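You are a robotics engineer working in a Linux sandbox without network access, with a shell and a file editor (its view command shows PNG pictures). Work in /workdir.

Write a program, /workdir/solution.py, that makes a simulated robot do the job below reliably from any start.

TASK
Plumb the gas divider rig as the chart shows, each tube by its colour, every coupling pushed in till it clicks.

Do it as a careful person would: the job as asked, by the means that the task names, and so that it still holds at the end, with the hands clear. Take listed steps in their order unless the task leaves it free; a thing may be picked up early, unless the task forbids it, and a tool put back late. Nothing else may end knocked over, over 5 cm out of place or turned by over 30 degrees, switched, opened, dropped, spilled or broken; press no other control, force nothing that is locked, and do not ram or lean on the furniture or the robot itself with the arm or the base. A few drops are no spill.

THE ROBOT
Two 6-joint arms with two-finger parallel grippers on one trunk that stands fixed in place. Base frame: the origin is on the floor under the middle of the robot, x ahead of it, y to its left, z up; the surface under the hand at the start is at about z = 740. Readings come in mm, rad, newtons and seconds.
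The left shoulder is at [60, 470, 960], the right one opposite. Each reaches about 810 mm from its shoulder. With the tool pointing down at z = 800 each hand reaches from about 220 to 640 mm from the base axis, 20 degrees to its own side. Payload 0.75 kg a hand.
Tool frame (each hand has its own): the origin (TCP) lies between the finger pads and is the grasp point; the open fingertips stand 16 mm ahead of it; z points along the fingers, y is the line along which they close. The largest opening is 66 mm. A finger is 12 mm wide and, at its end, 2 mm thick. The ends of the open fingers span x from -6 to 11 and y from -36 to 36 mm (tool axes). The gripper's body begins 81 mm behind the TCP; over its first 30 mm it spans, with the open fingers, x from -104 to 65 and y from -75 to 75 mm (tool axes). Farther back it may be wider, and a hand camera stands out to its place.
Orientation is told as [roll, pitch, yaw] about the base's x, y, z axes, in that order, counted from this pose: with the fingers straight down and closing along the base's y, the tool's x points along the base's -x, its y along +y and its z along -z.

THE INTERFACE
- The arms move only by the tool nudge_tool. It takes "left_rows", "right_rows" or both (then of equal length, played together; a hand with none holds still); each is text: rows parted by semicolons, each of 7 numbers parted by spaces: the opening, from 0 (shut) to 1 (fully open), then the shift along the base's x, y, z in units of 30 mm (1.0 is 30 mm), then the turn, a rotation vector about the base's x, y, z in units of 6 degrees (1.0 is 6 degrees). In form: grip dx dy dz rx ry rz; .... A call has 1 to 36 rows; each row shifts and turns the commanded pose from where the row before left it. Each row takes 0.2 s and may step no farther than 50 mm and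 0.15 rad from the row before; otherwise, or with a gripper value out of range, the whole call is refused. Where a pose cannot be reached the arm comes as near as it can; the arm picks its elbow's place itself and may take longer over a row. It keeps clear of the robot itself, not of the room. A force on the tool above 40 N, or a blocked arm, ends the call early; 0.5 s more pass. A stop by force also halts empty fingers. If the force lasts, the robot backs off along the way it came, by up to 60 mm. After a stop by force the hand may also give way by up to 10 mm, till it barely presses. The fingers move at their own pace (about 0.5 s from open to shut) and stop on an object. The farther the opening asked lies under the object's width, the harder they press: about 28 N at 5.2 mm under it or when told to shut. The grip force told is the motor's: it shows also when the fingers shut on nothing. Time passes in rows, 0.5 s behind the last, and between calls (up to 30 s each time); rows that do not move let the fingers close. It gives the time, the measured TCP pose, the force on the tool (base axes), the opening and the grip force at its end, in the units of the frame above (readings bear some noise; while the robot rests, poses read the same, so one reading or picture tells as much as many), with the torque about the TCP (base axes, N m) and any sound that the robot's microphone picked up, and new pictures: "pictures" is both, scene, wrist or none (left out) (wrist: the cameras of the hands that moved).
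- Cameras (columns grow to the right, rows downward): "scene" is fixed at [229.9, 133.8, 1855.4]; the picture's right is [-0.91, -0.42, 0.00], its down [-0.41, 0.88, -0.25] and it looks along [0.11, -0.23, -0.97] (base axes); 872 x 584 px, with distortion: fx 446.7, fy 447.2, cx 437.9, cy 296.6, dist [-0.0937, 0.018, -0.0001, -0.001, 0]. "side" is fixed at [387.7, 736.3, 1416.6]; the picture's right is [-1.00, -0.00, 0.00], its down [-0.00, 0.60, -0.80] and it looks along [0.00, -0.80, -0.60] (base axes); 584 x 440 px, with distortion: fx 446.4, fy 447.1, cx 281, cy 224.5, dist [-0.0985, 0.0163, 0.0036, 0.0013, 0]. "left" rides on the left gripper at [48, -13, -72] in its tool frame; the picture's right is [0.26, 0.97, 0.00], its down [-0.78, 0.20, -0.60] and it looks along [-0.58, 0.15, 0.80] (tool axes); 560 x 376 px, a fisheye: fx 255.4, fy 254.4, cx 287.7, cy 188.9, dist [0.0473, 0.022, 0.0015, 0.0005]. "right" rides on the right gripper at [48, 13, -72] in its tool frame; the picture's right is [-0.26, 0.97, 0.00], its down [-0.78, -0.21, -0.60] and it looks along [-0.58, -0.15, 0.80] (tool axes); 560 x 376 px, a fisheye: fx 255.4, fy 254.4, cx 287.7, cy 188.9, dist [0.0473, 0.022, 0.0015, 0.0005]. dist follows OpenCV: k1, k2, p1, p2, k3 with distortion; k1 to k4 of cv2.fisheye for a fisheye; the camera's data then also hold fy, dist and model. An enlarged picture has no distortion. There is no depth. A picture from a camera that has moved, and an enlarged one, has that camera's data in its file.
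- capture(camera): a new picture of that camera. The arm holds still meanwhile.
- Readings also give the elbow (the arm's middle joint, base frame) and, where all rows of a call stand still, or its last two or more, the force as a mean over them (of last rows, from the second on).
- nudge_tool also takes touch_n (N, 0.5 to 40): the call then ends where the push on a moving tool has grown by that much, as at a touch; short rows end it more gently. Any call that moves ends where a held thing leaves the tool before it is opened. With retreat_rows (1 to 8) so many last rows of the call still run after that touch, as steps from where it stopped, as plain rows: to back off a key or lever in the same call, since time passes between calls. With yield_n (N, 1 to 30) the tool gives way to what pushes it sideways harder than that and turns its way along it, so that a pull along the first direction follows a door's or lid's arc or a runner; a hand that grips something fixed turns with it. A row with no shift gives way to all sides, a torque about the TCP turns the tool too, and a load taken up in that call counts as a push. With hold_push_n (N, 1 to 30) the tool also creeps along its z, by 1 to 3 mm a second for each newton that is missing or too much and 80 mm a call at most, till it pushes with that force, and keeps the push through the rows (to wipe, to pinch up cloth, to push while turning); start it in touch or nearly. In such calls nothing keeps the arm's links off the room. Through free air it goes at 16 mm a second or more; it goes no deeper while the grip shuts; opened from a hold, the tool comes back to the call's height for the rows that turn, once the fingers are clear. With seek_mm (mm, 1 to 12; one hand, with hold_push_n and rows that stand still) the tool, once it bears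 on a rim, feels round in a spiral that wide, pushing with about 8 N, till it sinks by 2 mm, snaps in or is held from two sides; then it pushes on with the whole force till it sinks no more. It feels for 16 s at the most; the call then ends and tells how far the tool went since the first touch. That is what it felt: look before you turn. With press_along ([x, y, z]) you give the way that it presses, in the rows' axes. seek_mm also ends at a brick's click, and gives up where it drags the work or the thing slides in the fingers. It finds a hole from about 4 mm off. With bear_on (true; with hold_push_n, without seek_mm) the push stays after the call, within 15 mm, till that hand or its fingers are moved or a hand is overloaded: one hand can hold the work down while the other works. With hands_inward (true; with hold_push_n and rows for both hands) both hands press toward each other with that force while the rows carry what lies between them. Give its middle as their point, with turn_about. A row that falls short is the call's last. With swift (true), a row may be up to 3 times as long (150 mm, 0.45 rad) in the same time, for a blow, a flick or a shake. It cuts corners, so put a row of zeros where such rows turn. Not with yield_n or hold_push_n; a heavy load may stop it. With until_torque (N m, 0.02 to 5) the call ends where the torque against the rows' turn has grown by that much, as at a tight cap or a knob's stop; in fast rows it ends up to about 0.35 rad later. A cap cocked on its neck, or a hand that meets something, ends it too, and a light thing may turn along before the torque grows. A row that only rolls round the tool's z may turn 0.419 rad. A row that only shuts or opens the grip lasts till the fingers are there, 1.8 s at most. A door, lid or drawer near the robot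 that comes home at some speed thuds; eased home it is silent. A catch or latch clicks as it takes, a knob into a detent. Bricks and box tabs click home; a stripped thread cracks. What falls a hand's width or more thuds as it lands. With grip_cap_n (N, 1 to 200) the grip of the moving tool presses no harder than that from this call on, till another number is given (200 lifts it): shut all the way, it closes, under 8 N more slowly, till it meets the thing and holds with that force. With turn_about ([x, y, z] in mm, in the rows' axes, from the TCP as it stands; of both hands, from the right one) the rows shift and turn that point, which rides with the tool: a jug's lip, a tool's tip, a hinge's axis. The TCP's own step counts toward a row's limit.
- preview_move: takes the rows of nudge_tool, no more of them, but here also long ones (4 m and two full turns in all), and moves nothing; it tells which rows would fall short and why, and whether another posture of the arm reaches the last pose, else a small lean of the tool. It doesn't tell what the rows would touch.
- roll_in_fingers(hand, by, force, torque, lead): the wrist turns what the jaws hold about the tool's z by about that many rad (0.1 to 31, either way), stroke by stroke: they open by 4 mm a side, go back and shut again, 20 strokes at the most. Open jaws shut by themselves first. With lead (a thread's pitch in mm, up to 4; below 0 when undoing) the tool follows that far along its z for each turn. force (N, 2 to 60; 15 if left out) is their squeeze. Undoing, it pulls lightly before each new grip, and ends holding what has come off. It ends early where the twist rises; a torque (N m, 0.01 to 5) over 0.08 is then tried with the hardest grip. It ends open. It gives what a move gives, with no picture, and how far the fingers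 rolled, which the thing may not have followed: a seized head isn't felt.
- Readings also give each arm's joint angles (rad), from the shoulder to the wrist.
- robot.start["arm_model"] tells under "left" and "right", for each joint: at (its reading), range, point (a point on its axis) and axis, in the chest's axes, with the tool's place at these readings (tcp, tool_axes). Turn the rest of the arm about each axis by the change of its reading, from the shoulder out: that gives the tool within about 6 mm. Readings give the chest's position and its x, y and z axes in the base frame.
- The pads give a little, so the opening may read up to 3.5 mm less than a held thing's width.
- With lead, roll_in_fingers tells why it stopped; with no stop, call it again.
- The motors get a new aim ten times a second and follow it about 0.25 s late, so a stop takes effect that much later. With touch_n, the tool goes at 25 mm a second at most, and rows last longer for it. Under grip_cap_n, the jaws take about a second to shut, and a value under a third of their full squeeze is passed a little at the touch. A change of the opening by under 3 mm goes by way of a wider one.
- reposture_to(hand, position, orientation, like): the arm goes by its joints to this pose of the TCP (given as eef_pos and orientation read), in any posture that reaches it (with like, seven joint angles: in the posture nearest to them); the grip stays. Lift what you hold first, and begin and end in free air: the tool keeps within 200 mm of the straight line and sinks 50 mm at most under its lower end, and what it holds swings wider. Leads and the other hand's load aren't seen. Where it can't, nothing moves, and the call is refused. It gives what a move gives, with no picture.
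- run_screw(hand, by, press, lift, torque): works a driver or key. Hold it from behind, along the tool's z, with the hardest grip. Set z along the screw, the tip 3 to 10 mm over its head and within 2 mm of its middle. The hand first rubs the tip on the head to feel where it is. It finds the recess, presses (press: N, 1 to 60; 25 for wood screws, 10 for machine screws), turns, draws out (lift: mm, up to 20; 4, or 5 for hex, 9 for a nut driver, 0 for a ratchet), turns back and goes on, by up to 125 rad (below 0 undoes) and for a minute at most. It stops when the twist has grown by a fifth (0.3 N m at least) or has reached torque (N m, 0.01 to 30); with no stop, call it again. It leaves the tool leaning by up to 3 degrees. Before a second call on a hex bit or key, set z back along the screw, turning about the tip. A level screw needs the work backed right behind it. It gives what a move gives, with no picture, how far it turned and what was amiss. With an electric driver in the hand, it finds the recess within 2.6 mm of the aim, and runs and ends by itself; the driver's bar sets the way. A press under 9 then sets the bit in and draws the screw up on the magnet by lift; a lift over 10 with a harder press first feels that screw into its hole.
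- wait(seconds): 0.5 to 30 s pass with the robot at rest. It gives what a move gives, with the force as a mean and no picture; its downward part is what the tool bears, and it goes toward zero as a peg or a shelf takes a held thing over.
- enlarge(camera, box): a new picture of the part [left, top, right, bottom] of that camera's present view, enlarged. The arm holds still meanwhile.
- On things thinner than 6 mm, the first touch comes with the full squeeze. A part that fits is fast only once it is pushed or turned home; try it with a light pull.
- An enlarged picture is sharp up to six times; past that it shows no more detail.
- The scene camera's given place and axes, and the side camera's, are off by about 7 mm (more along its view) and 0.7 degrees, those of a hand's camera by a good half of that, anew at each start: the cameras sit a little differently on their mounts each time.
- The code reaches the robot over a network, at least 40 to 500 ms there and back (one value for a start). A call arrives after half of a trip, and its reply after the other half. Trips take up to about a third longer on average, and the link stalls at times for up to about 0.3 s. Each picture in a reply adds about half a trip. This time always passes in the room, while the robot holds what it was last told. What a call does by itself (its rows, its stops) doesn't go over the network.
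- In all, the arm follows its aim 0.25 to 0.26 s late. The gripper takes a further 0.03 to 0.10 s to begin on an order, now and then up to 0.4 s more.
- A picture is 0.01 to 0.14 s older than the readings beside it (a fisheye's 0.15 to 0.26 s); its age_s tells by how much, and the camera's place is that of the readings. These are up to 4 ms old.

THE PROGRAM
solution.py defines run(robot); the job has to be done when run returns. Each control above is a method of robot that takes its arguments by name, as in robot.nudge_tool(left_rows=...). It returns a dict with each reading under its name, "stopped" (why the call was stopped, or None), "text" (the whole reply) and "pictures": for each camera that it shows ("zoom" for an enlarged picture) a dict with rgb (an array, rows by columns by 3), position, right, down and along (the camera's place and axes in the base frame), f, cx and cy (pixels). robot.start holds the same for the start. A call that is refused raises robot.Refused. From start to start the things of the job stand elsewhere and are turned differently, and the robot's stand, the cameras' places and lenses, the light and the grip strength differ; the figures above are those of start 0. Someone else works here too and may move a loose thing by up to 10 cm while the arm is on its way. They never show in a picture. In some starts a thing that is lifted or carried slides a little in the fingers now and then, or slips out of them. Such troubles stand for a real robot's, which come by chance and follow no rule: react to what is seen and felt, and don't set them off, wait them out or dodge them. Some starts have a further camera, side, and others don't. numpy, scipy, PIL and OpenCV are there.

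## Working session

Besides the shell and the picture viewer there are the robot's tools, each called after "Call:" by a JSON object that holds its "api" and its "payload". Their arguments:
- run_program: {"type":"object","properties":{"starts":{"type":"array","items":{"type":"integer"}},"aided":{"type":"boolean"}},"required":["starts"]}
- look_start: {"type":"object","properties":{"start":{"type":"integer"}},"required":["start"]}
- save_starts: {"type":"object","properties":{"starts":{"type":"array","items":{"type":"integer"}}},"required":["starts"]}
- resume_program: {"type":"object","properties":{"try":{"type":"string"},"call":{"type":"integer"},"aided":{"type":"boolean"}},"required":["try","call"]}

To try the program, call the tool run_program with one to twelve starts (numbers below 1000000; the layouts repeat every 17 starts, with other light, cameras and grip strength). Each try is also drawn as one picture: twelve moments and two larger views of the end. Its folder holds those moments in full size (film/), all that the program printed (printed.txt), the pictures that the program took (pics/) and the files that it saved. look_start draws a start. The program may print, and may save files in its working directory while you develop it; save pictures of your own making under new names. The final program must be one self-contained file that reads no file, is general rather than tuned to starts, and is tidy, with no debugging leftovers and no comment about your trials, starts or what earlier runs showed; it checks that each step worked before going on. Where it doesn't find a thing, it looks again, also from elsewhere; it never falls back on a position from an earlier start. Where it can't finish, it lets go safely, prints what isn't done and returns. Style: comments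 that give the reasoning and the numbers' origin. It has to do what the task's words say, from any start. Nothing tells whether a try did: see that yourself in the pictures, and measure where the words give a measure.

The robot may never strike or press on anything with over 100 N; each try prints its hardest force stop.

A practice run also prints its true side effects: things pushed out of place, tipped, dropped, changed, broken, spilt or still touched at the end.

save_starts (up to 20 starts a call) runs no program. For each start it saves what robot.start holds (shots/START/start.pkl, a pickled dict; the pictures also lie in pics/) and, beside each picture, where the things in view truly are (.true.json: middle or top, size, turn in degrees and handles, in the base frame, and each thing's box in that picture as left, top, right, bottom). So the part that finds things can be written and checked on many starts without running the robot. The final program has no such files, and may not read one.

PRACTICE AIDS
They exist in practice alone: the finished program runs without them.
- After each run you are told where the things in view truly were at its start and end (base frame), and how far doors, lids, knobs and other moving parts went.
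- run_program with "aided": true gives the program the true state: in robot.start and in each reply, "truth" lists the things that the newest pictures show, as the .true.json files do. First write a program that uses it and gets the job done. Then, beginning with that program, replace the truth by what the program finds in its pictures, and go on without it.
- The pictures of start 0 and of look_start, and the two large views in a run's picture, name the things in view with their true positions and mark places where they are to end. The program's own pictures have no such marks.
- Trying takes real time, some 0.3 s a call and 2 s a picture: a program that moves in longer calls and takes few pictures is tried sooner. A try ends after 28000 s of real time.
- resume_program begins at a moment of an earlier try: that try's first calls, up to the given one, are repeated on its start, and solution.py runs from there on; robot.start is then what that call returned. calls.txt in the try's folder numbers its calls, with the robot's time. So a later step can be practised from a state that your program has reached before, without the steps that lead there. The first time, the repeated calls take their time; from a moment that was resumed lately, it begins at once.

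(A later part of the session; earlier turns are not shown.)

View /workdir/v/b.png

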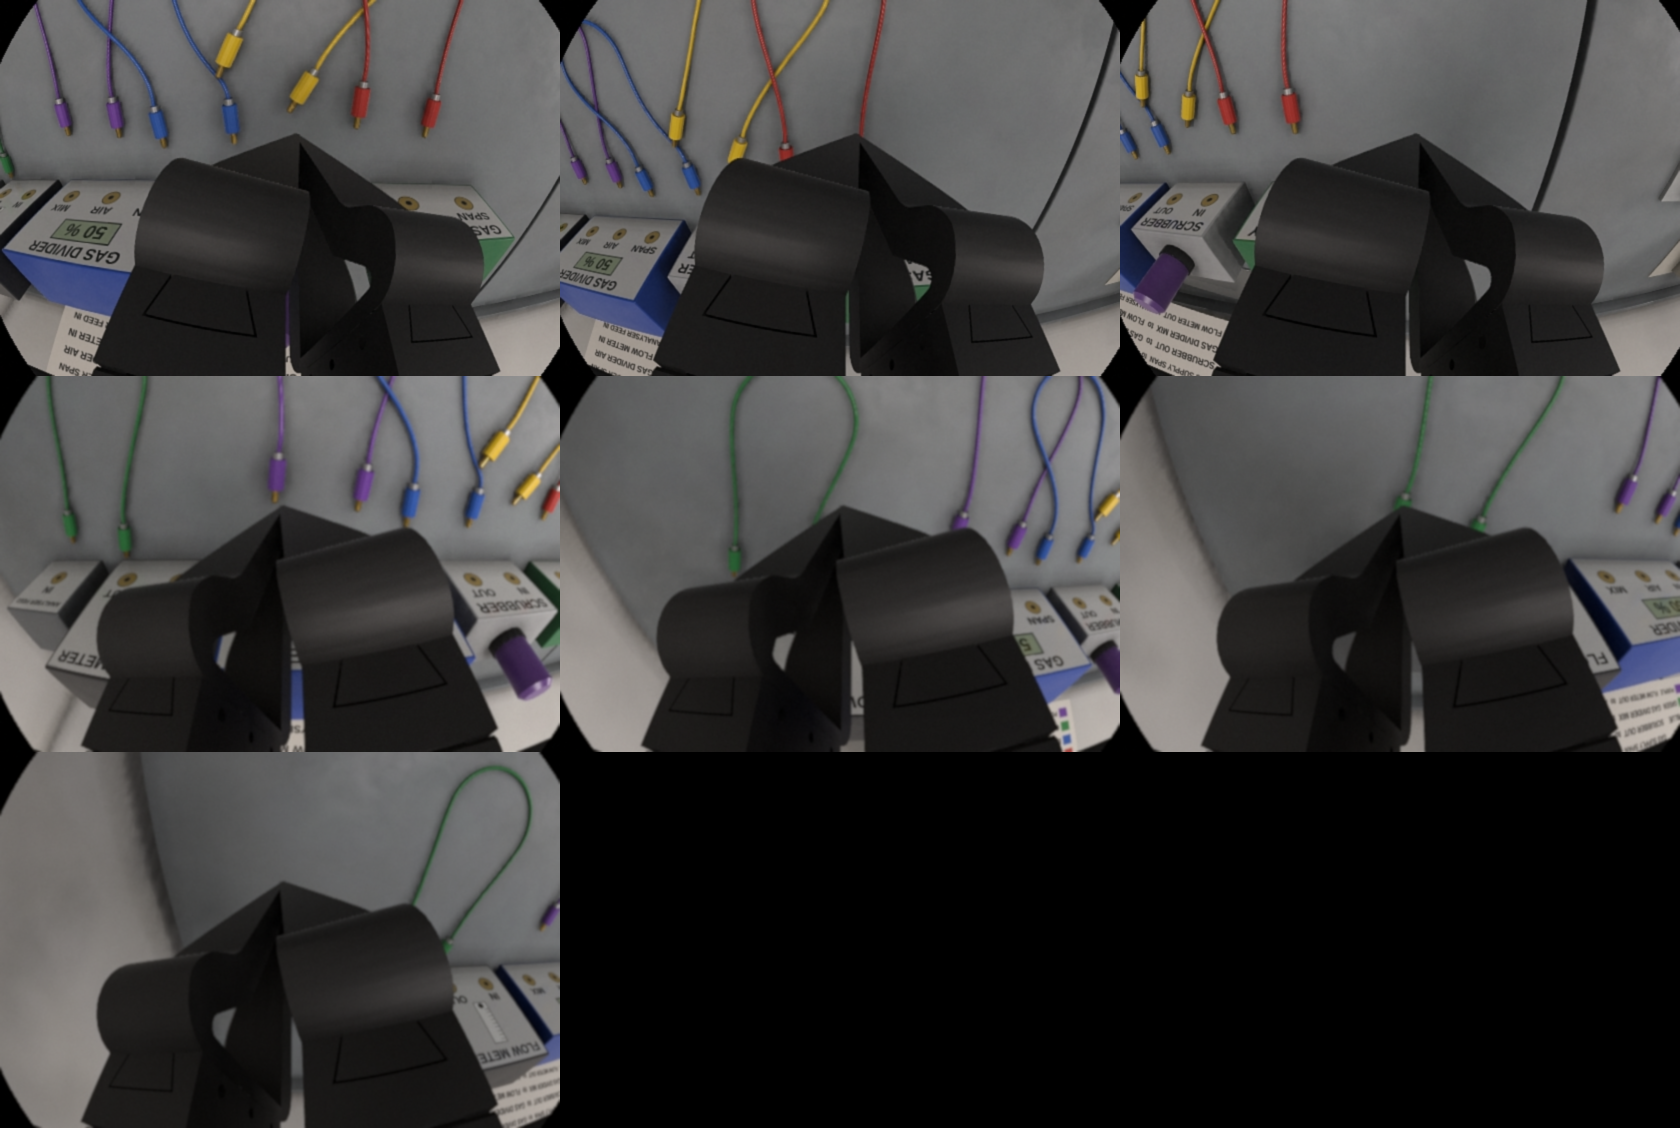

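```bash
cd /workdir && ls && cat build.sh && wc -l src/* && cat src/a_base.py
```

```text
__pycache__
an1.py
an2.py
an3.py
an4.py
an5.py
build.sh
core.py
dev.py
mont.py
off.py
pics
runs
shots
solution.py
src
start0
t1.py
t2.py
t3.py
t4.py
t5.py
t6.py
t7.py
t8.py
tail_dev.py
v
vis.py
#!/bin/sh
cd /workdir; cat src/*.py > core.py
  189 src/a_base.py
  373 src/b_vision.py
  141 src/c_motion.py
   90 src/d_survey.py
  155 src/e_bench.py
  948 total
"""Plumbs the gas divider rig: five coloured tubes, ten push-in couplings.

The arms' readings are degrees off, so the program first calibrates each arm and its camera on the rig's row of
ports and on its own fingertips.  Then, one coupling at a time, it maps the bench with the hand cameras, picks a
coupling that lies free, measures it in the fingers, aims it at its port and pushes till it clicks.

Lengths are in mm and angles in rad, unless a name or a comment says degrees.  A pose is (position, 3 x 3 axes).
Places are in the rig's frame: origin on the bench under the leftmost port, x into the panels, y to the left, z up.
"""
import itertools

import cv2
import numpy as np
from scipy.ndimage import map_coordinates
from scipy.optimize import least_squares
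from scipy.spatial import cKDTree

DEG = np.pi / 180
X, Y, Z = np.eye(3)
DOWNWARD = np.diag([-1.0, 1.0, -1.0])       # the tool's axes at zero roll, pitch and yaw

# ---------------------------------------------------------------------------------------------------------------
# The things of the job.  Sizes are measured in calibrated pictures; where the things stand is found anew each time.

BENCH = 740.0               # its height in the robot's base frame
PORT_NAMES = ['supply SPAN', 'supply AIR', 'scrubber IN', 'scrubber OUT', 'divider SPAN', 'divider AIR',
              'divider MIX', 'flow meter IN', 'flow meter OUT', 'analyser feed IN']
PORTS = np.array([[0, -s, 40.0] for s in (0, 74, 184, 250, 344, 412, 480, 574, 640, 752)])
RING_RADIUS = 12.0          # outer edge of the dark line round a port's brass disc
BRASS_RADIUS = 11.0         # inner edge of that line
BORE_RADIUS = 3.5           # the dark middle
# The five cases, the scrubber's cartridge and the room behind them with the chart, as (low corner, high corner).
CASES = np.array([[[0, -112, 0], [80, 38, 100]], [[0, -282, 0], [80, -152, 100]], [[0, -517, 0], [100, -307, 140]],
                  [[0, -672, 0], [90, -542, 160]], [[0, -802, 0], [80, -702, 100]],
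                  [[12, -240, 0], [62, -194, 170]], [[115, -900, 0], [400, 150, 400]]], float)
# What the chart shows: the two ports of each tube, the left one first.
CHART = {'yellow': (1, 2), 'red': (0, 4), 'blue': (3, 5), 'green': (6, 7), 'purple': (8, 9)}
HUES = {'red': 0, 'yellow': 47, 'green': 135, 'blue': 215, 'purple': 275}      # degrees, after white balance
BRASS_HUE = 40

# A coupling along its own axis, counted from the middle of its coloured body: (from, to, radius).
BODY, COLLAR, STEM = (-14.0, 14.0, 7.3), (-20.0, -14.0, 4.5), (14.0, 28.0, 3.0)
TUBE_RADIUS, TUBE_LENGTH = 2.0, 400.0
LYING = 7.0                 # height of the axis of a coupling on the bench

# ---------------------------------------------------------------------------------------------------------------
# The hand, in the tool frame.  For a finger, y counts outward from the inner face of its tip.

# Three straight edges of a finger that its camera sees against the room: front, tip and rear.
FINGER_EDGES = np.array([[[-1.25, 0, 16], [-12.0, 2.9, -15]], [[8.45, 0, 16], [-1.25, 0, 16]],
                         [[12.9, 11.1, -5], [8.45, 2.65, 16]]])
# Cross sections of a finger, from the tip up: z, x from, x to, y from, y to.
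FINGER = np.array([[16, -1.3, 8.5, 0, 2.7], [-30, -17, 18.2, 4.3, 21], [-37, -19.5, 24.5, 5, 25],
                   [-47, -23, 27, 6, 30], [-62, -23, 22, 7, 34]])
# The slide bar, the hand camera and the housing that stands out ahead, as (low corner, high corner).
HAND_BOXES = np.array([[[-40, -35, -96], [38, 35, -81]], [[-22, -75, -96], [22, 75, -62]],
                       [[36, -27, -92], [65, 27, -62]], [[-116, -24, -135], [-84, 24, -95]],
                       [[-84, -24, -140], [-60, 24, -106]]], float)
# Middle of the pads, 5 mm from their end: there lies a coupling's axis when the fingertips touch the bench.
PAD = np.array([3.5, 0, 11.0])
FULL_OPENING = 66.0
PICK_OPENING = 30.0         # 8 mm to spare on each side of a coupling


class Setback(Exception):
    """A step didn't work; the job goes on from a fresh look at the bench."""


def unit(v):
    return v / np.maximum(np.linalg.norm(v, axis=-1, keepdims=True), 1e-12)


def rotation(vector):
    return cv2.Rodrigues(np.asarray(vector, float))[0]


def rotation_vector(axes):
    sine = np.array([axes[2, 1] - axes[1, 2], axes[0, 2] - axes[2, 0], axes[1, 0] - axes[0, 1]]) / 2
    return unit(sine) * np.arctan2(np.linalg.norm(sine), (np.trace(axes) - 1) / 2)


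def wrap(angle):
    return (angle + np.pi) % (2 * np.pi) - np.pi


def heading(yaw, pitch=0.0, roll=0.0):
    """Axes whose x points along yaw, raised by pitch, and rolled about that line."""
    return rotation(Z * yaw) @ rotation(-Y * pitch) @ rotation(X * roll)


def hand_axes(yaw, tilt, roll=0.0):
    """Tool axes with the fingers pointing down, swung forward by tilt, and rolled about the level line along yaw."""
    return heading(yaw, 0, roll) @ rotation(-Y * tilt) @ DOWNWARD


def to_world(pose, points):
    return pose[0] + points @ pose[1].T


def to_local(pose, points):
    return (points - pose[0]) @ pose[1]


def compose(outer, inner):
    return to_world(outer, inner[0]), outer[1] @ inner[1]


def invert(pose):
    return -pose[0] @ pose[1], pose[1].T


def shifted(pose, shift):
    return pose[0] + shift, pose[1]


def grid(*ranges):
    return np.stack(np.meshgrid(*ranges, indexing='ij'), -1).reshape(-1, len(ranges))


# ---------------------------------------------------------------------------------------------------------------
# Arms

class Arm:
    """One arm's kinematics, calibration and newest readings.

    Its six angles are: waist, upper arm from the vertical, elbow bend, forearm roll, wrist bend and wrist roll.
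    What the readings are off by is, to about a millimetre, a fixed offset in each angle and in the shoulder's pose.
    """

    def __init__(self, name, start):
        self.name = name
        self.side = 1 if name == 'left' else -1
        model = start['arm_model'][name]
        shoulder, elbow, wrist = (np.array(model['point'][i]) for i in (1, 3, 5))
        self.upper, self.fore = np.linalg.norm(elbow - shoulder), np.linalg.norm(wrist - elbow)
        self.reach = np.linalg.norm(np.array(model['tcp']) - wrist)
        self.told_shoulder = shoulder + np.array(start['chest position'])
        # Until the rig is found, places count from the bench's level under the robot.
        self.shoulder = self.told_shoulder - Z * BENCH, np.eye(3)
        self.offsets = np.zeros(6)
        self.read(start)
        picture = start['pictures'][name]
        camera = np.array(picture['position']) - self.told_shoulder, camera_axes(picture)
        self.mount = self.told_mount = compose(invert(self.chain(self.read_angles)), camera)
        self.lens = Lens(picture)

    def read(self, reply):
        roll, pitch, yaw = reply[self.name + '_orientation']
        pose = np.array(reply[self.name + '_eef_pos']) - self.told_shoulder, heading(yaw, -pitch, roll) @ DOWNWARD
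        self.read_angles = self.solve(pose, bent_back=reply[self.name + '_joint angles'][5] < 0)
        self.opening = reply[self.name + '_opening']
        self.force = np.array(reply[self.name + '_ft_force'])

    def chain(self, q):
        """The tool's pose from the shoulder."""
        waist = rotation(Z * q[0])
        fore = waist @ rotation(Y * (q[1] + q[2]))
        axes = fore @ rotation(Z * q[3]) @ rotation(Y * q[4]) @ rotation(Z * q[5])
        elbow = self.upper * waist @ np.array([np.sin(q[1]), 0, np.cos(q[1])])
        return elbow + self.fore * fore[:, 2] + self.reach * axes[:, 2], axes

    def solve(self, pose, bent_back=False):
        """The inverse of chain(), elbow up.  Out of reach the arm comes out straight, which strain() refuses."""
        x, y, z = pose[0] - self.reach * pose[1][:, 2]
        cosine = (x * x + y * y + z * z - self.upper ** 2 - self.fore ** 2) / (2 * self.upper * self.fore)
        bend = np.arccos(min(cosine, 1))
        lean = np.arctan2(np.hypot(x, y), z) - np.arctan2(self.fore * np.sin(bend),
                                                          self.upper + self.fore * np.cos(bend))
        waist = np.arctan2(y, x)
        m = (rotation(Z * waist) @ rotation(Y * (lean + bend))).T @ pose[1]
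        s = -1 if bent_back else 1
        return np.array([waist, lean, bend, np.arctan2(s * m[1, 2], s * m[0, 2]),
                         s * np.arccos(min(m[2, 2], 1)), np.arctan2(s * m[2, 1], -s * m[2, 0])])

    def forward(self, angles):
        return compose(self.shoulder, self.chain(angles))

    def inverse(self, pose):
        return self.solve(compose(invert(self.shoulder), pose))

    @property
    def angles(self):
        return self.read_angles + self.offsets

    @property
    def pose(self):
        return self.forward(self.angles)
```

```bash
cd /workdir && cat src/b_vision.py
```

```text
# ---------------------------------------------------------------------------------------------------------------
# Pictures

def camera_axes(picture):
    u, _, vt = np.linalg.svd(np.array([picture['right'], picture['down'], picture['along']], float).T)
    return u @ vt


class Lens:
    """Pixels from directions in the camera's own axes and back, for a fisheye or an enlarged picture."""

    def __init__(self, picture):
        self.focal = np.array([picture['f'], picture.get('fy', picture['f'])], float)
        self.centre = np.array([picture['cx'], picture['cy']], float)
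        self.fisheye = np.array(picture['dist']) if picture.get('model') == 'fisheye' else None
        self.size = np.array(picture['rgb'].shape[1::-1])

    def _bend(self, angle):
        return angle * np.polyval(np.r_[self.fisheye[::-1], 1], angle * angle)

    def pixels(self, points):
        if self.fisheye is None:
            flat = points[..., :2] / np.maximum(points[..., 2:], 1e-3)
        else:
            off_axis = np.linalg.norm(points[..., :2], axis=-1, keepdims=True)
            flat = unit(points[..., :2]) * self._bend(np.arctan2(off_axis, points[..., 2:]))
        return flat * self.focal + self.centre

    def rays(self, pixels):
        flat = (np.asarray(pixels, float) - self.centre) / self.focal
        if self.fisheye is None:
            return unit(np.concatenate([flat, np.ones_like(flat[..., :1])], -1))
        table = np.linspace(0, 1.6, 800)
        angle = np.interp(np.linalg.norm(flat, axis=-1, keepdims=True), self._bend(table), table)
        return np.concatenate([unit(flat) * np.sin(angle), np.cos(angle)], -1)


class View:
    """A hand camera's picture, white-balanced, with the arm's readings at that moment."""

    def __init__(self, arm, picture):
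        self.arm, self.read_angles, self.opening = arm, arm.read_angles, arm.opening
        self.lens = Lens(picture)
        rgb = cv2.GaussianBlur(np.asarray(picture['rgb'], np.float32), (0, 0), 0.6)
        # Bench, panels and walls are grey and fill most of any picture, so the median colour is the cast.
        light = rgb[::4, ::4].reshape(-1, 3) + 1
        light = light[light.min(1) > 0.5 * np.percentile(light.min(1), 85)]
        self.rgb = rgb / np.median(light / light.mean(1, keepdims=True), 0).astype(np.float32)
        self.level = float(np.median(light))
        self.hsv = cv2.cvtColor(self.rgb, cv2.COLOR_RGB2HSV)
        self.seen, self.masks = self._beyond_fingers(), {}
        self.place()

    def place(self):
        """Sets the tool's and the camera's pose by the arm's present calibration."""
        self.tool = self.arm.forward(self.read_angles + self.arm.offsets)
        self.pose = compose(self.tool, self.arm.mount)

    def project(self, points):
        return self.lens.pixels(to_local(self.pose, points))

    def rays(self, pixels):
        return self.lens.rays(pixels) @ self.pose[1].T

    def at_height(self, pixels, height):
        rays = self.rays(pixels)
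        return self.pose[0] + rays * (height - self.pose[0][2]) / np.minimum(rays[..., 2:], -1e-3)

    def scale(self, points):
        """Pixels to a millimetre at these points."""
        local = to_local(self.pose, points)
        return self.lens.focal[0] / (local[..., 2] if self.lens.fisheye is None else np.linalg.norm(local, axis=-1))

    def mask(self, hue, strength=1.0):
        """1 where the picture has this hue.  The tubes' hues lie 45 degrees or more apart; the bench is grey."""
        if (hue, strength) not in self.masks:
            h, s, v = cv2.split(self.hsv)
            self.masks[hue, strength] = ((abs((h - hue + 180) % 360 - 180) < 22) & (s > 0.3 * strength)
                                         & (s * v > 0.13 * strength * self.level)).astype(np.uint8)
        return self.masks[hue, strength]

    def verdict(self, colour):
        """1 on a tube of this colour, -1 where there is none, and 0 where it is faint, hidden or may be the rig."""
        if colour not in self.masks:
            tinted = sum(self.mask(hue) for hue in HUES.values()) + self.mask(HUES[colour], 0.55)
            own = (self.mask(HUES[colour]) > 0) & ~self._on_rig(colour)
            self.masks[colour] = own.astype(np.int8) - ((tinted == 0) & (self.seen > 0))
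        return self.masks[colour]

    def _on_rig(self, colour):
        """Where this colour may be the rig's: yellow on the brass ports, any colour behind the grey front panels."""
        on_rig = self.mask(HUES[colour]) > 0
        rays = self.rays(np.argwhere(on_rig)[:, ::-1])
        points = (self.pose[0] - rays * self.pose[0][0] / np.maximum(rays[:, :1], 1e-3))[:, None, 1:]
        on_panel = ((points > CASES[:5, 0, 1:] + 6) & (points < CASES[:5, 1, 1:] - 6)).all(2).any(1)
        on_port = np.linalg.norm(points - PORTS[:, 1:], axis=2).min(1) < RING_RADIUS + 3
        on_rig[on_rig] = (points[:, 0, 1] > -3) & (~on_panel | (on_port & (colour == 'yellow')))
        return on_rig

    def tint(self, hue):
        """How much of this hue each pixel has.  It is linear in the light, so blur doesn't shift its edges."""
        h, s, v = cv2.split(self.hsv)
        return s * v * np.clip(2.2 - abs((h - hue + 180) % 360 - 180) / 18, 0, 1) / self.level

    def _beyond_fingers(self):
        """1 where the picture shows the room, 0 on the fingers and outside the fisheye's circle."""
        seen = np.ones(self.rgb.shape[:2], np.uint8)
        if self.lens.fisheye is not None:
            seen = cv2.circle(seen * 0, tuple(int(c) for c in self.lens.centre), int(1.18 * self.lens.focal[0]), 1, -1)
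        for corners in finger_points(self.opening, 5):
            pixels = self.lens.pixels(to_local(self.arm.mount, corners))
            cv2.fillConvexPoly(seen, cv2.convexHull(pixels.clip(-5e3, 5e3).astype(np.int32)), 0)
        return cv2.erode(seen, np.ones((5, 5), np.uint8))


def finger_points(opening, count):
    """For each convex stretch of each finger, the corners of so many cross sections, in the tool frame."""
    return [np.vstack([grid(s[1:3], side * (s[3:5] + opening / 2), s[:1]) for s in np.linspace(a, b, count)])
            for side in (1, -1) for a, b in zip(FINGER, FINGER[1:])]


def sample(image, pixels, outside=np.nan):
    return map_coordinates(image, [pixels[..., 1], pixels[..., 0]], np.float32, order=1, cval=outside)


def fit_outline(outline, image, start, spread, reaches, least_step, prior=None):
    """Moves a model till its outline lies on the image's edges.

    outline(x) gives a function from parameters to the pixels of the edge points in sight at x, and for each point
    the direction in which the image should fall.  Edges are sought within each of the reaches (pixels) in turn.
    Gives the parameters, and which points ended on an edge.
    """
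    x = np.array(start, float)
    prior = x.copy() if prior is None else prior
    half = max(0.8, reaches[-1] / 3)
    for reach in reaches:
        pixels_at, normals = outline(x)
        pixels = pixels_at(x)
        offsets = np.linspace(-reach, reach, 41 + 2 * int(reach))
        probes = pixels[:, None] + offsets[:, None] * normals[:, None]
        across = half * normals[:, None]
        along = across[..., ::-1] * [1, -1]
        steps = np.nan_to_num(sum(sample(image, probes + k * along - across) - sample(image, probes + k * along + across)
                                  for k in (-1, 0, 1)) / 3)
        best = (steps * (1 - 0.3 * (offsets / reach) ** 2)).argmax(1)
        index = np.arange(len(best))
        edges, weights = probes[index, best], np.clip(steps[index, best] / least_step - 0.5, 0, 1)
        noise = reach / 5

        def misses(y):
            return ((pixels_at(y) - edges) * normals).sum(1) / noise

        x = least_squares(lambda y: np.r_[soften(misses(y)) * weights, (y - prior) / spread], x, x_scale=spread,
                          max_nfev=8).x
    return x, (abs(misses(x)) < 2) & (weights > 0.3)


def soften(misses):
    """Residuals whose squares grow only logarithmically (Cauchy's loss), so that wrong matches count little."""
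    return np.sign(misses) * np.sqrt(np.log1p(misses * misses))


def left_normals(pixels, ahead):
    return unit(ahead - pixels)[:, ::-1] * [-1, 1]


def fit_mount(view):
    """The camera's true place on the hand, from the edges of the open fingers, and the share of them found."""
    points, ahead = [], []
    for side, ((a, b), count) in itertools.product((1, -1), zip(FINGER_EDGES, (14, 6, 12))):
        line = np.linspace(a + 0.12 * (b - a), a + 0.88 * (b - a), count) + Y * view.opening / 2
        points.append(line * [1, side, 1])
        ahead.append((line + side * 0.01 * (b - a)) * [1, side, 1])
    points, ahead = np.vstack(points), np.vstack(ahead)
    told = view.arm.told_mount

    def mount(x):
        return told[0] + x[:3], told[1] @ rotation(x[3:])

    def pixels_at(x, which=points):
        return view.lens.pixels(to_local(mount(x), which))

    normals = left_normals(pixels_at(np.zeros(6)), pixels_at(np.zeros(6), ahead))
    grey = view.rgb.mean(2) / view.level
    dark = -np.minimum(grey, 0.9)
    # The mount is off by about 4 mm each way; try all shifts up to four times that, then refine the best.
    shifts = grid(*[np.arange(-16, 16.1, 1.0)] * 3)
    trial = view.lens.pixels((points[::2] - told[0] - shifts[:, None]) @ told[1])
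    pixel = view.lens.focal[0] / 100
    falls = sample(dark, trial - pixel * normals[::2], 0) - sample(dark, trial + pixel * normals[::2], 0)
    start = np.r_[shifts[falls.clip(-0.1, 0.3).sum(1).argmax()], 0, 0, 0]
    x, found = fit_outline(lambda x: (pixels_at, normals), -grey, start,
                           np.r_[[4.0] * 3, [0.2 * DEG] * 3], pixel * np.array([1.5, 0.8, 0.5]), 0.05, np.zeros(6))
    return mount(x), found.mean()


# ---------------------------------------------------------------------------------------------------------------
# Ports

def find_discs(view):
    """Pixels of the middles of brass ellipses with a dark middle."""
    brass = view.mask(BRASS_HUE)
    middles = []
    for contour in cv2.findContours(brass, cv2.RETR_EXTERNAL, cv2.CHAIN_APPROX_NONE)[0]:
        if len(contour) < 14:
            continue
        middle, (short, long), angle = cv2.fitEllipse(contour)
        if not 0.3 * long < short or short < 3 or not np.all((np.array(middle) > long / 2)
                                                             & (middle < view.lens.size - long / 2)):
            continue
        rim = contour[:, 0] - np.array(middle)
        radii = np.linalg.norm(rim @ rotation(Z * angle * DEG)[:2, :2] / [short / 2, long / 2], axis=1)
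        darker = sample(view.rgb[..., 0], np.array([middle]))[0] / np.median(sample(view.rgb[..., 0], middle + 0.7 * rim))
        if np.sqrt(np.mean((radii - 1) ** 2)) * short / 2 < 0.42 + 0.005 * short and darker < 0.85:
            middles.append(middle)
    return np.array(middles).reshape(-1, 2)


def name_discs(view, discs):
    """Which port each disc is, as {port: pixel}, from the row's uneven spacing alone.

    A camera that is turned wrongly shows the row under a projective map.  Each three discs matched to three ports
    give such a map; the right one brings at least three more discs onto ports.
    """
    points = view.at_height(discs, PORTS[0, 2])[:, :2]
    order = np.argsort(-points[:, 1])
    points, discs = points[order], discs[order]
    places = -PORTS[:, 1]
    triples = places[np.array(list(itertools.combinations(range(len(places)), 3)))]
    best, best_score = {}, 0
    for three in map(list, itertools.combinations(range(len(points)), 3)):
        along = unit(points[three[2]] - points[three[0]])
        t = (points - points[three[1]]) @ along
        in_line = abs((points - points[three[0]]) @ [along[1], -along[0]]) < 6
        if in_line.sum() < 6 or not in_line[three[1]] or np.diff(t[three]).min() < 30:
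            continue
        # place = (a t + b) / (c t + 1)
        system = np.stack([np.broadcast_to(t[three], triples.shape), np.ones_like(triples), -triples * t[three]], -1)
        a, b, c = np.linalg.solve(system, triples[..., None]).transpose(1, 0, 2)
        misses = abs(((a * t + b) / (c * t + 1))[..., None] - places)
        near = (misses.min(2) < 5) & in_line
        likely = (abs(np.log(abs(a - b * c))) < 0.3) & (abs(c) < 8e-4)     # what 10 degrees of error can do
        scores = (near * (1 - misses.min(2) / 10)).sum(1) * likely[:, 0] * (near.sum(1) >= 6)
        k = scores.argmax()
        if scores[k] > best_score:
            best_score, best = scores[k], {int(misses[k, i].argmin()): discs[i] for i in np.flatnonzero(near[k])}
    return best


def fit_port(view, middle, hidden):
    """Where a port truly is by this close view, and how many edge points say so.  hidden(pixels) masks the coupling."""
    angles = np.linspace(0, 2 * np.pi, 60, endpoint=False)
    outward = np.c_[0 * angles, np.cos(angles), np.sin(angles)]
    # The picture darkens inward at the ring's outer edge and at the bore, and outward at the edge of the brass.
    points = np.vstack([outward * RING_RADIUS, outward * BRASS_RADIUS, outward[::2] * BORE_RADIUS])
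    falls = np.vstack([-outward, outward, -outward[::2]])
    tangents = np.cross(falls, X)
    red = view.rgb[..., 0] / view.level
    pixel = view.scale(middle)

    def outline(x):
        pixels = view.project(x + points)
        keep = (sample(view.seen, pixels, 0) > 0.5) & ~hidden(pixels)
        normals = left_normals(pixels, view.project(x + points + 0.01 * tangents))
        normals *= np.sign(((view.project(x + points + 0.01 * falls) - pixels) * normals).sum(1))[:, None]
        return (lambda y: view.project(y + points[keep])), normals[keep]

    pixels_at, normals = outline(middle)
    if len(normals) < 20:
        return middle, 0
    shifts = grid([0], *[np.arange(-7, 7.1, 0.35)] * 2)
    trial = pixels_at((middle + shifts)[:, None])
    steps = np.nan_to_num(sample(red, trial - 0.35 * pixel * normals) - sample(red, trial + 0.35 * pixel * normals))
    start = middle + shifts[steps.clip(-0.15, 0.15).sum(1).argmax()]
    x, found = fit_outline(outline, red, start, np.array([1.0, 3.0, 3.0]), pixel * np.array([0.7, 0.5, 0.4]), 0.04, middle)
    return x, int(found.sum())


# ---------------------------------------------------------------------------------------------------------------
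# Couplings

def ray_hits(origin, rays, part):
    """How far each ray goes till it meets a cylinder (from, to, radius) along x; inf where it misses."""
    low, high, radius = part
    (ox, oy, oz), (dx, dy, dz) = np.moveaxis(origin, -1, 0), np.moveaxis(rays, -1, 0)
    a, b = dy * dy + dz * dz + 1e-12, dy * oy + dz * oz
    root = b * b - a * (oy * oy + oz * oz - radius ** 2)
    half = np.sqrt(np.maximum(root, 0))
    ends = (low - ox) / (dx + 1e-12), (high - ox) / (dx + 1e-12)
    enter, leave = np.maximum((-b - half) / a, np.minimum(*ends)), np.minimum((-b + half) / a, np.maximum(*ends))
    return np.where((root > 0) & (enter < leave) & (enter > 0), enter, np.inf)


def part_in_sight(view, pose, pixels, parts):
    """Index of the part of a coupling at this pose (or at each of a stack of poses) that each pixel shows, or -1."""
    origin, rays = (view.pose[0] - pose[0])[..., None, :] @ pose[1], view.rays(pixels) @ pose[1]
    depths = np.array([ray_hits(origin, rays, part) for part in parts])
    return np.where(np.isfinite(depths.min(0)), depths.argmin(0), -1)


def best_match(views, colour, pose_of, trials):
    """Of these trial parameters, those whose drawing of a coupling agrees best with the views, and the agreement.

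    That is the area in mm2, in the mean view, that has the right colour less the area that hasn't: 600 at best.
    """
    parts = [BODY, (COLLAR[0] - 14, COLLAR[0], TUBE_RADIUS), COLLAR, STEM]
    poses = [np.array(stack) for stack in zip(*map(pose_of, trials))]
    middle = poses[0].mean(0)
    patch = grid(*[np.arange(-42, 42.1, 1.5)] * 2)
    scores = np.zeros(len(trials))
    for view in views:
        scale = view.scale(middle)
        axes = view.project(poses[0] + np.linspace(-32, 26, 9)[:, None, None] * poses[1][..., 0]).reshape(-1, 2)
        pixels = view.project(middle) + scale * patch
        pixels = pixels[cKDTree(axes).query(pixels)[0] < 9 * scale]
        own = sample(np.maximum(view.verdict(colour), 2.0 * view.mask(HUES[colour]) - 1), pixels, 0)
        brass = (2 * sample(view.mask(BRASS_HUE), pixels, 0) - 1) * abs(own)
        part = part_in_sight(view, poses, pixels, parts)
        scores += np.array([own, own, -own, brass, 0 * own])[part, np.arange(len(pixels))].sum(1)
    return trials[scores.argmax()], scores.max() * 1.5 ** 2 / len(views)


def refine_match(views, colour, pose_of, x, steps):
    """Improves a match by trying a step either way in each parameter, with ever shorter steps."""
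    moves = grid(*[(0, -step, step) if step else (0,) for step in steps])
    for share in (1, 0.6, 0.3):
        x, score = best_match(views, colour, pose_of, x + share * moves)
    return x, score


def coupling_outline(view, pose_of, seen):
    """The outline function (see fit_outline) of a coupling's coloured body."""
    rear, front, radius = BODY
    # Parts 0 and 1 are the body and its bevelled rear end, 2 the collar.  Beside the tube, which bends, and the
    # stem, whose brass looks yellow, no edge is trusted.
    parts = [(rear + 1, front, radius), (rear, front, radius - 1), COLLAR, (-45, COLLAR[0], TUBE_RADIUS + 1),
             (front, STEM[1], STEM[2] + 0.5)]
    angles = np.linspace(0, 2 * np.pi, 40, endpoint=False)
    circle = np.c_[0 * angles, np.cos(angles), np.sin(angles)]

    def outline(x):
        pose = pose_of(x)
        eye = to_local(pose, view.pose[0])
        points, tangents = [], []
        for (low, high, r), count in ((parts[0], 14), (COLLAR, 4)):
            for end in (low, high):
                points.append(circle * r + X * end)
                tangents.append(np.cross(X, circle))
            for side in (1, -1):
                angle = np.arctan2(eye[2], eye[1]) + side * np.arccos(min(1, r / np.hypot(*eye[1:])))
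                points.append(grid(np.linspace(low + 1, high - 1, count), [r * np.cos(angle)], [r * np.sin(angle)]))
                tangents.append(np.tile(X, (count, 1)))
        points, tangents = np.vstack(points), np.vstack(tangents)
        pixels = view.project(to_world(pose, points))
        normals = left_normals(pixels, view.project(to_world(pose, points + 0.01 * tangents)))
        step = 0.25 * view.scale(pose[0]) * normals
        behind, ahead = (part_in_sight(view, pose, pixels + k * step, parts) for k in (-1, 1))
        falls = np.isin(behind, (0, 1)).astype(int) - np.isin(ahead, (0, 1))
        keep = (falls != 0) & (behind < 3) & (ahead < 3) & (sample(seen, pixels, 0) > 0.5)
        return (lambda y: view.project(to_world(pose_of(y), points[keep]))), (normals * falls[:, None])[keep]

    return outline


def lying_pose(x):
    return x[:3], heading(x[3], x[4])


def held_pose(x):
    """A coupling's pose in the tool frame from its middle, the hand's tilt against it and its skew in the jaws."""
    return x[:3], hand_axes(x[4], x[3]).T
```

```bash
cd /workdir && cat src/c_motion.py src/d_survey.py
```

```text
# ---------------------------------------------------------------------------------------------------------------
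# Moving

# Points over the hand's surface, 20 mm apart at the most.
HAND_POINTS = np.vstack([grid(*[np.linspace(a, b, 2 + int((b - a) / 20)) for a, b in box.T]) for box in HAND_BOXES]
                        + finger_points(PICK_OPENING, 3))


def clearance(pose):
    """Room to spare round the hand.  The fingers, which the camera watches, get 4 mm; the rest 10 mm or more."""
    points, body = to_world(pose, HAND_POINTS), HAND_POINTS[:, 2] < -60
    outside = np.maximum(CASES[:, 0] - points[:, None], points[:, None] - CASES[:, 1]).max(2).min(1)
    return min((outside - np.where(body, 10, 4)).min(), points[body, 2].min() - 2 * BODY[2])


def ramp(value, start, end):
    return max(0.0, (value / DEG - start) / (end - start))


class Hand(Arm):
    """An arm together with the calls that move it and look through its camera."""

    def __init__(self, robot, name):
        super().__init__(name, robot.start)
        self.robot = robot
        self.grip = min(1.0, self.opening / FULL_OPENING)
        # A joint moves only once its command leads by its band, which friction sets.  These first values come from
        # reversing in 1 mm steps; they change with the load, so each short reversal measures them anew.
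        self.band = np.array([3.0, 15.0, 8.5, 2.0, 3.5, 1.5]) * 1e-3
        self.usual_band = self.band.copy()
        self.lead = np.zeros(6)
        self.knows_rig = self.clicked = False

    def strain(self, angles):
        """0 for an easy posture, 1 at the edge of the reach, of a joint's range, or of the wrist's dead point."""
        q = angles - self.offsets
        return max(ramp(q[1], 68, 78.5), ramp(q[2], 65, 25), ramp(abs(q[3]), 120, 160), ramp(q[4], 24, 11),
                   ramp(q[4], 108, 122), ramp(abs(q[5]), 130, 168))

    def route(self, start, poses, pace=30.0):
        """Joint angles, one set per row, that take the TCP from the start angles in straight lines through the poses.

        The wrist's joints turn evenly, so that the way between two good postures never crosses its dead point.
        """
        route = [start]
        for pose in poses:
            first, last = route[-1], self.inverse(pose)
            origin = self.forward(first)[0]
            count = int(max(np.linalg.norm(pose[0] - origin), 300 * abs(last - first).max()) / pace) + 1
            for share in np.arange(1, count) / count:
                q = first + share * (last - first)
                for _ in range(5):
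                    q[:3] += 0.7 * (self.inverse((origin + share * (pose[0] - origin), self.forward(q)[1])) - q)[:3]
                route.append(q)
            route.append(last)
        return route[1:]

    def passable(self, route):
        """Whether a route is in reach and clear of the rig.  It may begin in a tight spot if it gets no tighter."""
        strains = [self.strain(q) for q in route]
        gaps = [clearance(self.forward(q)) for q in route]
        return max(strains) <= max(1.15, strains[0]) and min(gaps) >= min(-1.0, gaps[0])

    def play(self, aims, rest, **options):
        """Takes the command through these joint aims, holds it for some rows, and gives the last reply."""
        poses = [self.forward(q) for q in [self.read_angles + self.lead] + aims]
        steps = []
        for a, b in zip(poses, poses[1:]):
            shift, turn = b[0] - a[0], rotation_vector(b[1] @ a[1].T)
            parts = int(max(np.linalg.norm(shift) / 45, np.linalg.norm(turn) / 0.14)) + 1
            steps += [np.r_[shift / 30, turn / (6 * DEG)] / parts] * parts
        rows = [' '.join('%.5f' % v for v in (self.grip, *step)) for step in steps + [np.zeros(6)] * rest]
        while rows:
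            reply = self.robot.nudge_tool(**{self.name + '_rows': ';'.join(rows[:36])}, **options)
            rows = [] if reply['stopped'] else rows[36:]
            self.read(reply)
            self.clicked |= any(sound in str(reply.get('heard')) for sound in ('snap', 'click'))
        return reply

    def follow(self, route, rest=1, touching=False, **options):
        """Moves along a route, each joint's command leading by its band.  A stop raises Setback."""
        before, old_lead = self.read_angles, self.lead
        lead, turned_at, aims = self.lead, self.angles, []
        for q in route:
            moving = abs(q - turned_at) > 1e-3
            lead = np.where(moving, self.band * np.sign(q - turned_at), lead)
            turned_at = np.where(moving, q, turned_at)
            aims.append(q - self.offsets + lead)
        reply = self.play(aims, rest, **options)
        moved, trailing = self.read_angles - before, aims[-1] - self.read_angles
        way = np.sign(lead)
        at_edge = (moved * way > 1.5e-3) | (trailing * way > self.band)
        if not touching and not reply['stopped'] and abs(moved[:3]).max() < 0.15:
            reversed_now = at_edge & (old_lead * way < -0.9 * self.band)
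            measured = np.clip((trailing * way + self.band) / 2, 0.5 * self.usual_band, 1.6 * self.usual_band)
            self.band = np.where(reversed_now, measured, self.band)
        self.lead = trailing if touching else np.where(at_edge, way * self.band, trailing.clip(-self.band, self.band))
        print('   ', getattr(self.robot, 'n', 0), self.name, self.pose[0].round(1), 'err', (self.pose[0] - self.forward(route[-1])[0]).round(1), (rotation_vector(self.pose[1] @ self.forward(route[-1])[1].T) / DEG).round(1), 'q', (self.read_angles / DEG).round().astype(int), 'dq', ((self.angles - route[-1]) * 1e3).round().astype(int), 'band', (self.band * 1e3).round().astype(int), 'F', self.force, self.opening, reply['stopped'] or '', reply.get('heard', ''), reply['time'], flush=True)  #D
        if reply['stopped']:
            self.lead = np.zeros(6)
            raise Setback('the %s arm stopped: %s' % (self.name, reply['stopped']))
        return reply

    def move(self, *poses, pace=30.0, **options):
        return self.follow(self.route(self.angles, poses, pace), **options)

    def travel(self, pose, **options):
        """Goes through free air: straight if that is clear of the rig, else drawn back and up on the way."""
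        here = self.pose
        for lift in (None, [-50, 0, 30], [-90, 0, 100]):
            detour = [] if lift is None else [shifted(here, lift), shifted(pose, lift)]
            route = self.route(self.angles, detour + [pose])
            if self.passable([self.angles] + route):
                return self.follow(route, **options)
        raise Setback('no clear way for the %s arm' % self.name)

        self.grip = opening / FULL_OPENING
        self.play([], 1)

    def stand_aside(self):
        """To its own side of the bench, above the rig's height and out of the other arm's way."""
        pose = self.shoulder[0] + [290, 0, 20], DOWNWARD
        if np.linalg.norm(self.pose[0] - pose[0]) > 40:
            self.travel(pose, rest=0) if self.knows_rig else self.move(pose, rest=0)

    def look_from(self, pose):
        # A fisheye picture is up to 0.26 s old and the arm follows 0.26 s late: two rows of rest cover both.
        reply = (self.travel if self.knows_rig else self.move)(pose, rest=2, pictures='wrist')
        return View(self, reply['pictures'][self.name])

    def zoom(self, points):
        """An enlarged view that takes in these points."""
        local = to_local(compose(self.pose, self.mount), points)
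        pixels = self.lens.pixels(local)
        middle, half = (pixels.min(0) + pixels.max(0)) / 2, np.clip(np.ptp(pixels, axis=0).max() / 2, 45, 150)
        middle = middle.clip(half, self.lens.size - half)
        box = [int(v) for v in np.r_[middle - half, middle + half]]
        return View(self, self.robot.enlarge(camera=self.name, box=box)['pictures']['zoom'])


# ---------------------------------------------------------------------------------------------------------------
# Calibration

class Survey:
    """Finds where an arm stands against the rig, and its joints' offsets, from views of the ports."""

    # The TCP's x, its distance in y from the arm's own end of the row, and z; then yaw toward the arm's own side,
    # tilt and roll in degrees.  They spread each joint over its working range and keep the ports above the fingers.
    POSTURES = [(-130, 90, 225, -15, 15, 0), (-100, 170, 170, -50, 20, -15), (-90, 170, 100, -15, 30, -15),
                (-110, 300, 130, -15, 38, 0), (-110, 340, 150, 10, 36, 25), (-110, 190, 170, 15, 30, 10)]
    # How far each parameter is usually off: the shoulder's place (unknown along the bench) and lean, the six joints
    # (the waist also takes up the rig's yaw), and the camera's turn about the pads.
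    SPREAD = np.r_[500, 500, 5, np.array([0.5, 0.5, 4, 0.7, 0.7, 2, 2, 2.5, 0.3, 0.3, 0.3]) * DEG]

    def __init__(self, hand):
        self.hand, self.place, self.mount = hand, hand.shoulder[0], hand.mount
        self.sightings = []             # (view, {port: pixel})
        self.x = np.zeros(len(self.SPREAD))

    def _misses(self, x):
        """Applies the parameters to the arm, and gives how far the ports then show from their places, in mm."""
        turn = rotation(x[11:])
        self.hand.shoulder = self.place + x[:3], rotation([x[3], x[4], 0])
        self.hand.offsets = x[5:11].copy()
        self.hand.mount = compose((PAD - turn @ PAD, turn), self.mount)
        misses = []
        for view, named in self.sightings:
            view.place()
            ports = PORTS[list(named)]
            misses.append((view.project(ports) - list(named.values())) / view.scale(ports)[:, None])
        return np.vstack(misses)

    def _adjust(self):
        for noise in (8.0, 1.0):
            self.x = least_squares(lambda x: np.r_[3 * soften(self._misses(x).ravel() / noise), x / self.SPREAD],
                                   self.x, x_scale=np.minimum(self.SPREAD, 10), max_nfev=12, ftol=1e-3).x
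        return np.linalg.norm(self._misses(self.x), axis=1)

    @staticmethod
    def _match(view):
        """Names the discs by where the ports are expected; the whole row may be shifted by up to 30 mm."""
        discs = find_discs(view)
        gaps = (discs[:, None] - view.project(PORTS)) / view.scale(PORTS)[:, None]
        best = {}
        for shift in sorted(gaps[np.linalg.norm(gaps, axis=2) < 30], key=np.linalg.norm):
            near = np.argwhere(np.linalg.norm(gaps - shift, axis=2) < 14)
            best = max(best, {int(port): discs[disc] for disc, port in near}, key=len)
        return best

    def _find_row(self):
        """Looks for the row of ports from several places well above everything on the bench."""
        side = self.hand.side
        for x, y, tilt in ((300, 150, 35), (280, 60, 42), (350, 240, 25), (340, 330, 35), (260, 150, 15)):
            view = self.hand.look_from((np.array([x, side * y, 240]), hand_axes(-side * 20 * DEG, tilt * DEG)))
            named = name_discs(view, find_discs(view))
            print('row', self.hand.name, sorted(named))  #D
            if named:
                self.sightings.append((view, named))
                places = view.at_height(np.array(list(named.values())), PORTS[0, 2])
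                self.x[:2] = np.median(PORTS[list(named)] - places, 0)[:2]
                self._adjust()
                self.hand.knows_rig = True
                return
        raise Setback("the %s camera doesn't find the rig's ports" % self.hand.name)

    def run(self):
        hand = self.hand
        hand.grip = 0.0                 # shut fingers hide the least
        self._find_row()
        for farther in (0, 40):
            for x, y, z, yaw, tilt, roll in self.POSTURES:
                place = np.array([x - farther, -y if hand.side > 0 else PORTS[-1, 1] + y, z + farther])
                pose = place, hand_axes(hand.side * yaw * DEG, tilt * DEG, -hand.side * roll * DEG)
                if hand.strain(hand.inverse(pose)) > 1 or clearance(pose) < 25:
                    print('skip posture', x, y, z, hand.strain(hand.inverse(pose)), clearance(pose))  #D
                    continue
                view = hand.look_from(pose)
                named = self._match(view)
                if named:
                    self.sightings.append((view, named))
                    before = np.linalg.norm(self._misses(self.x), axis=1)[-len(named):].round(1)  #D
                    self._adjust()
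                    print('posture', sorted(named), before)  #D
            misses = self._adjust()
            print('survey', len(misses), np.percentile(misses, [50, 90, 100]).round(2), self.x[:3].round(1), (self.x[3:] / DEG).round(2))  #D
            if len(self.sightings) >= 5 and np.median(misses) < 1.5:
                return
        raise Setback("the %s camera's views of the ports don't agree" % hand.name)
```

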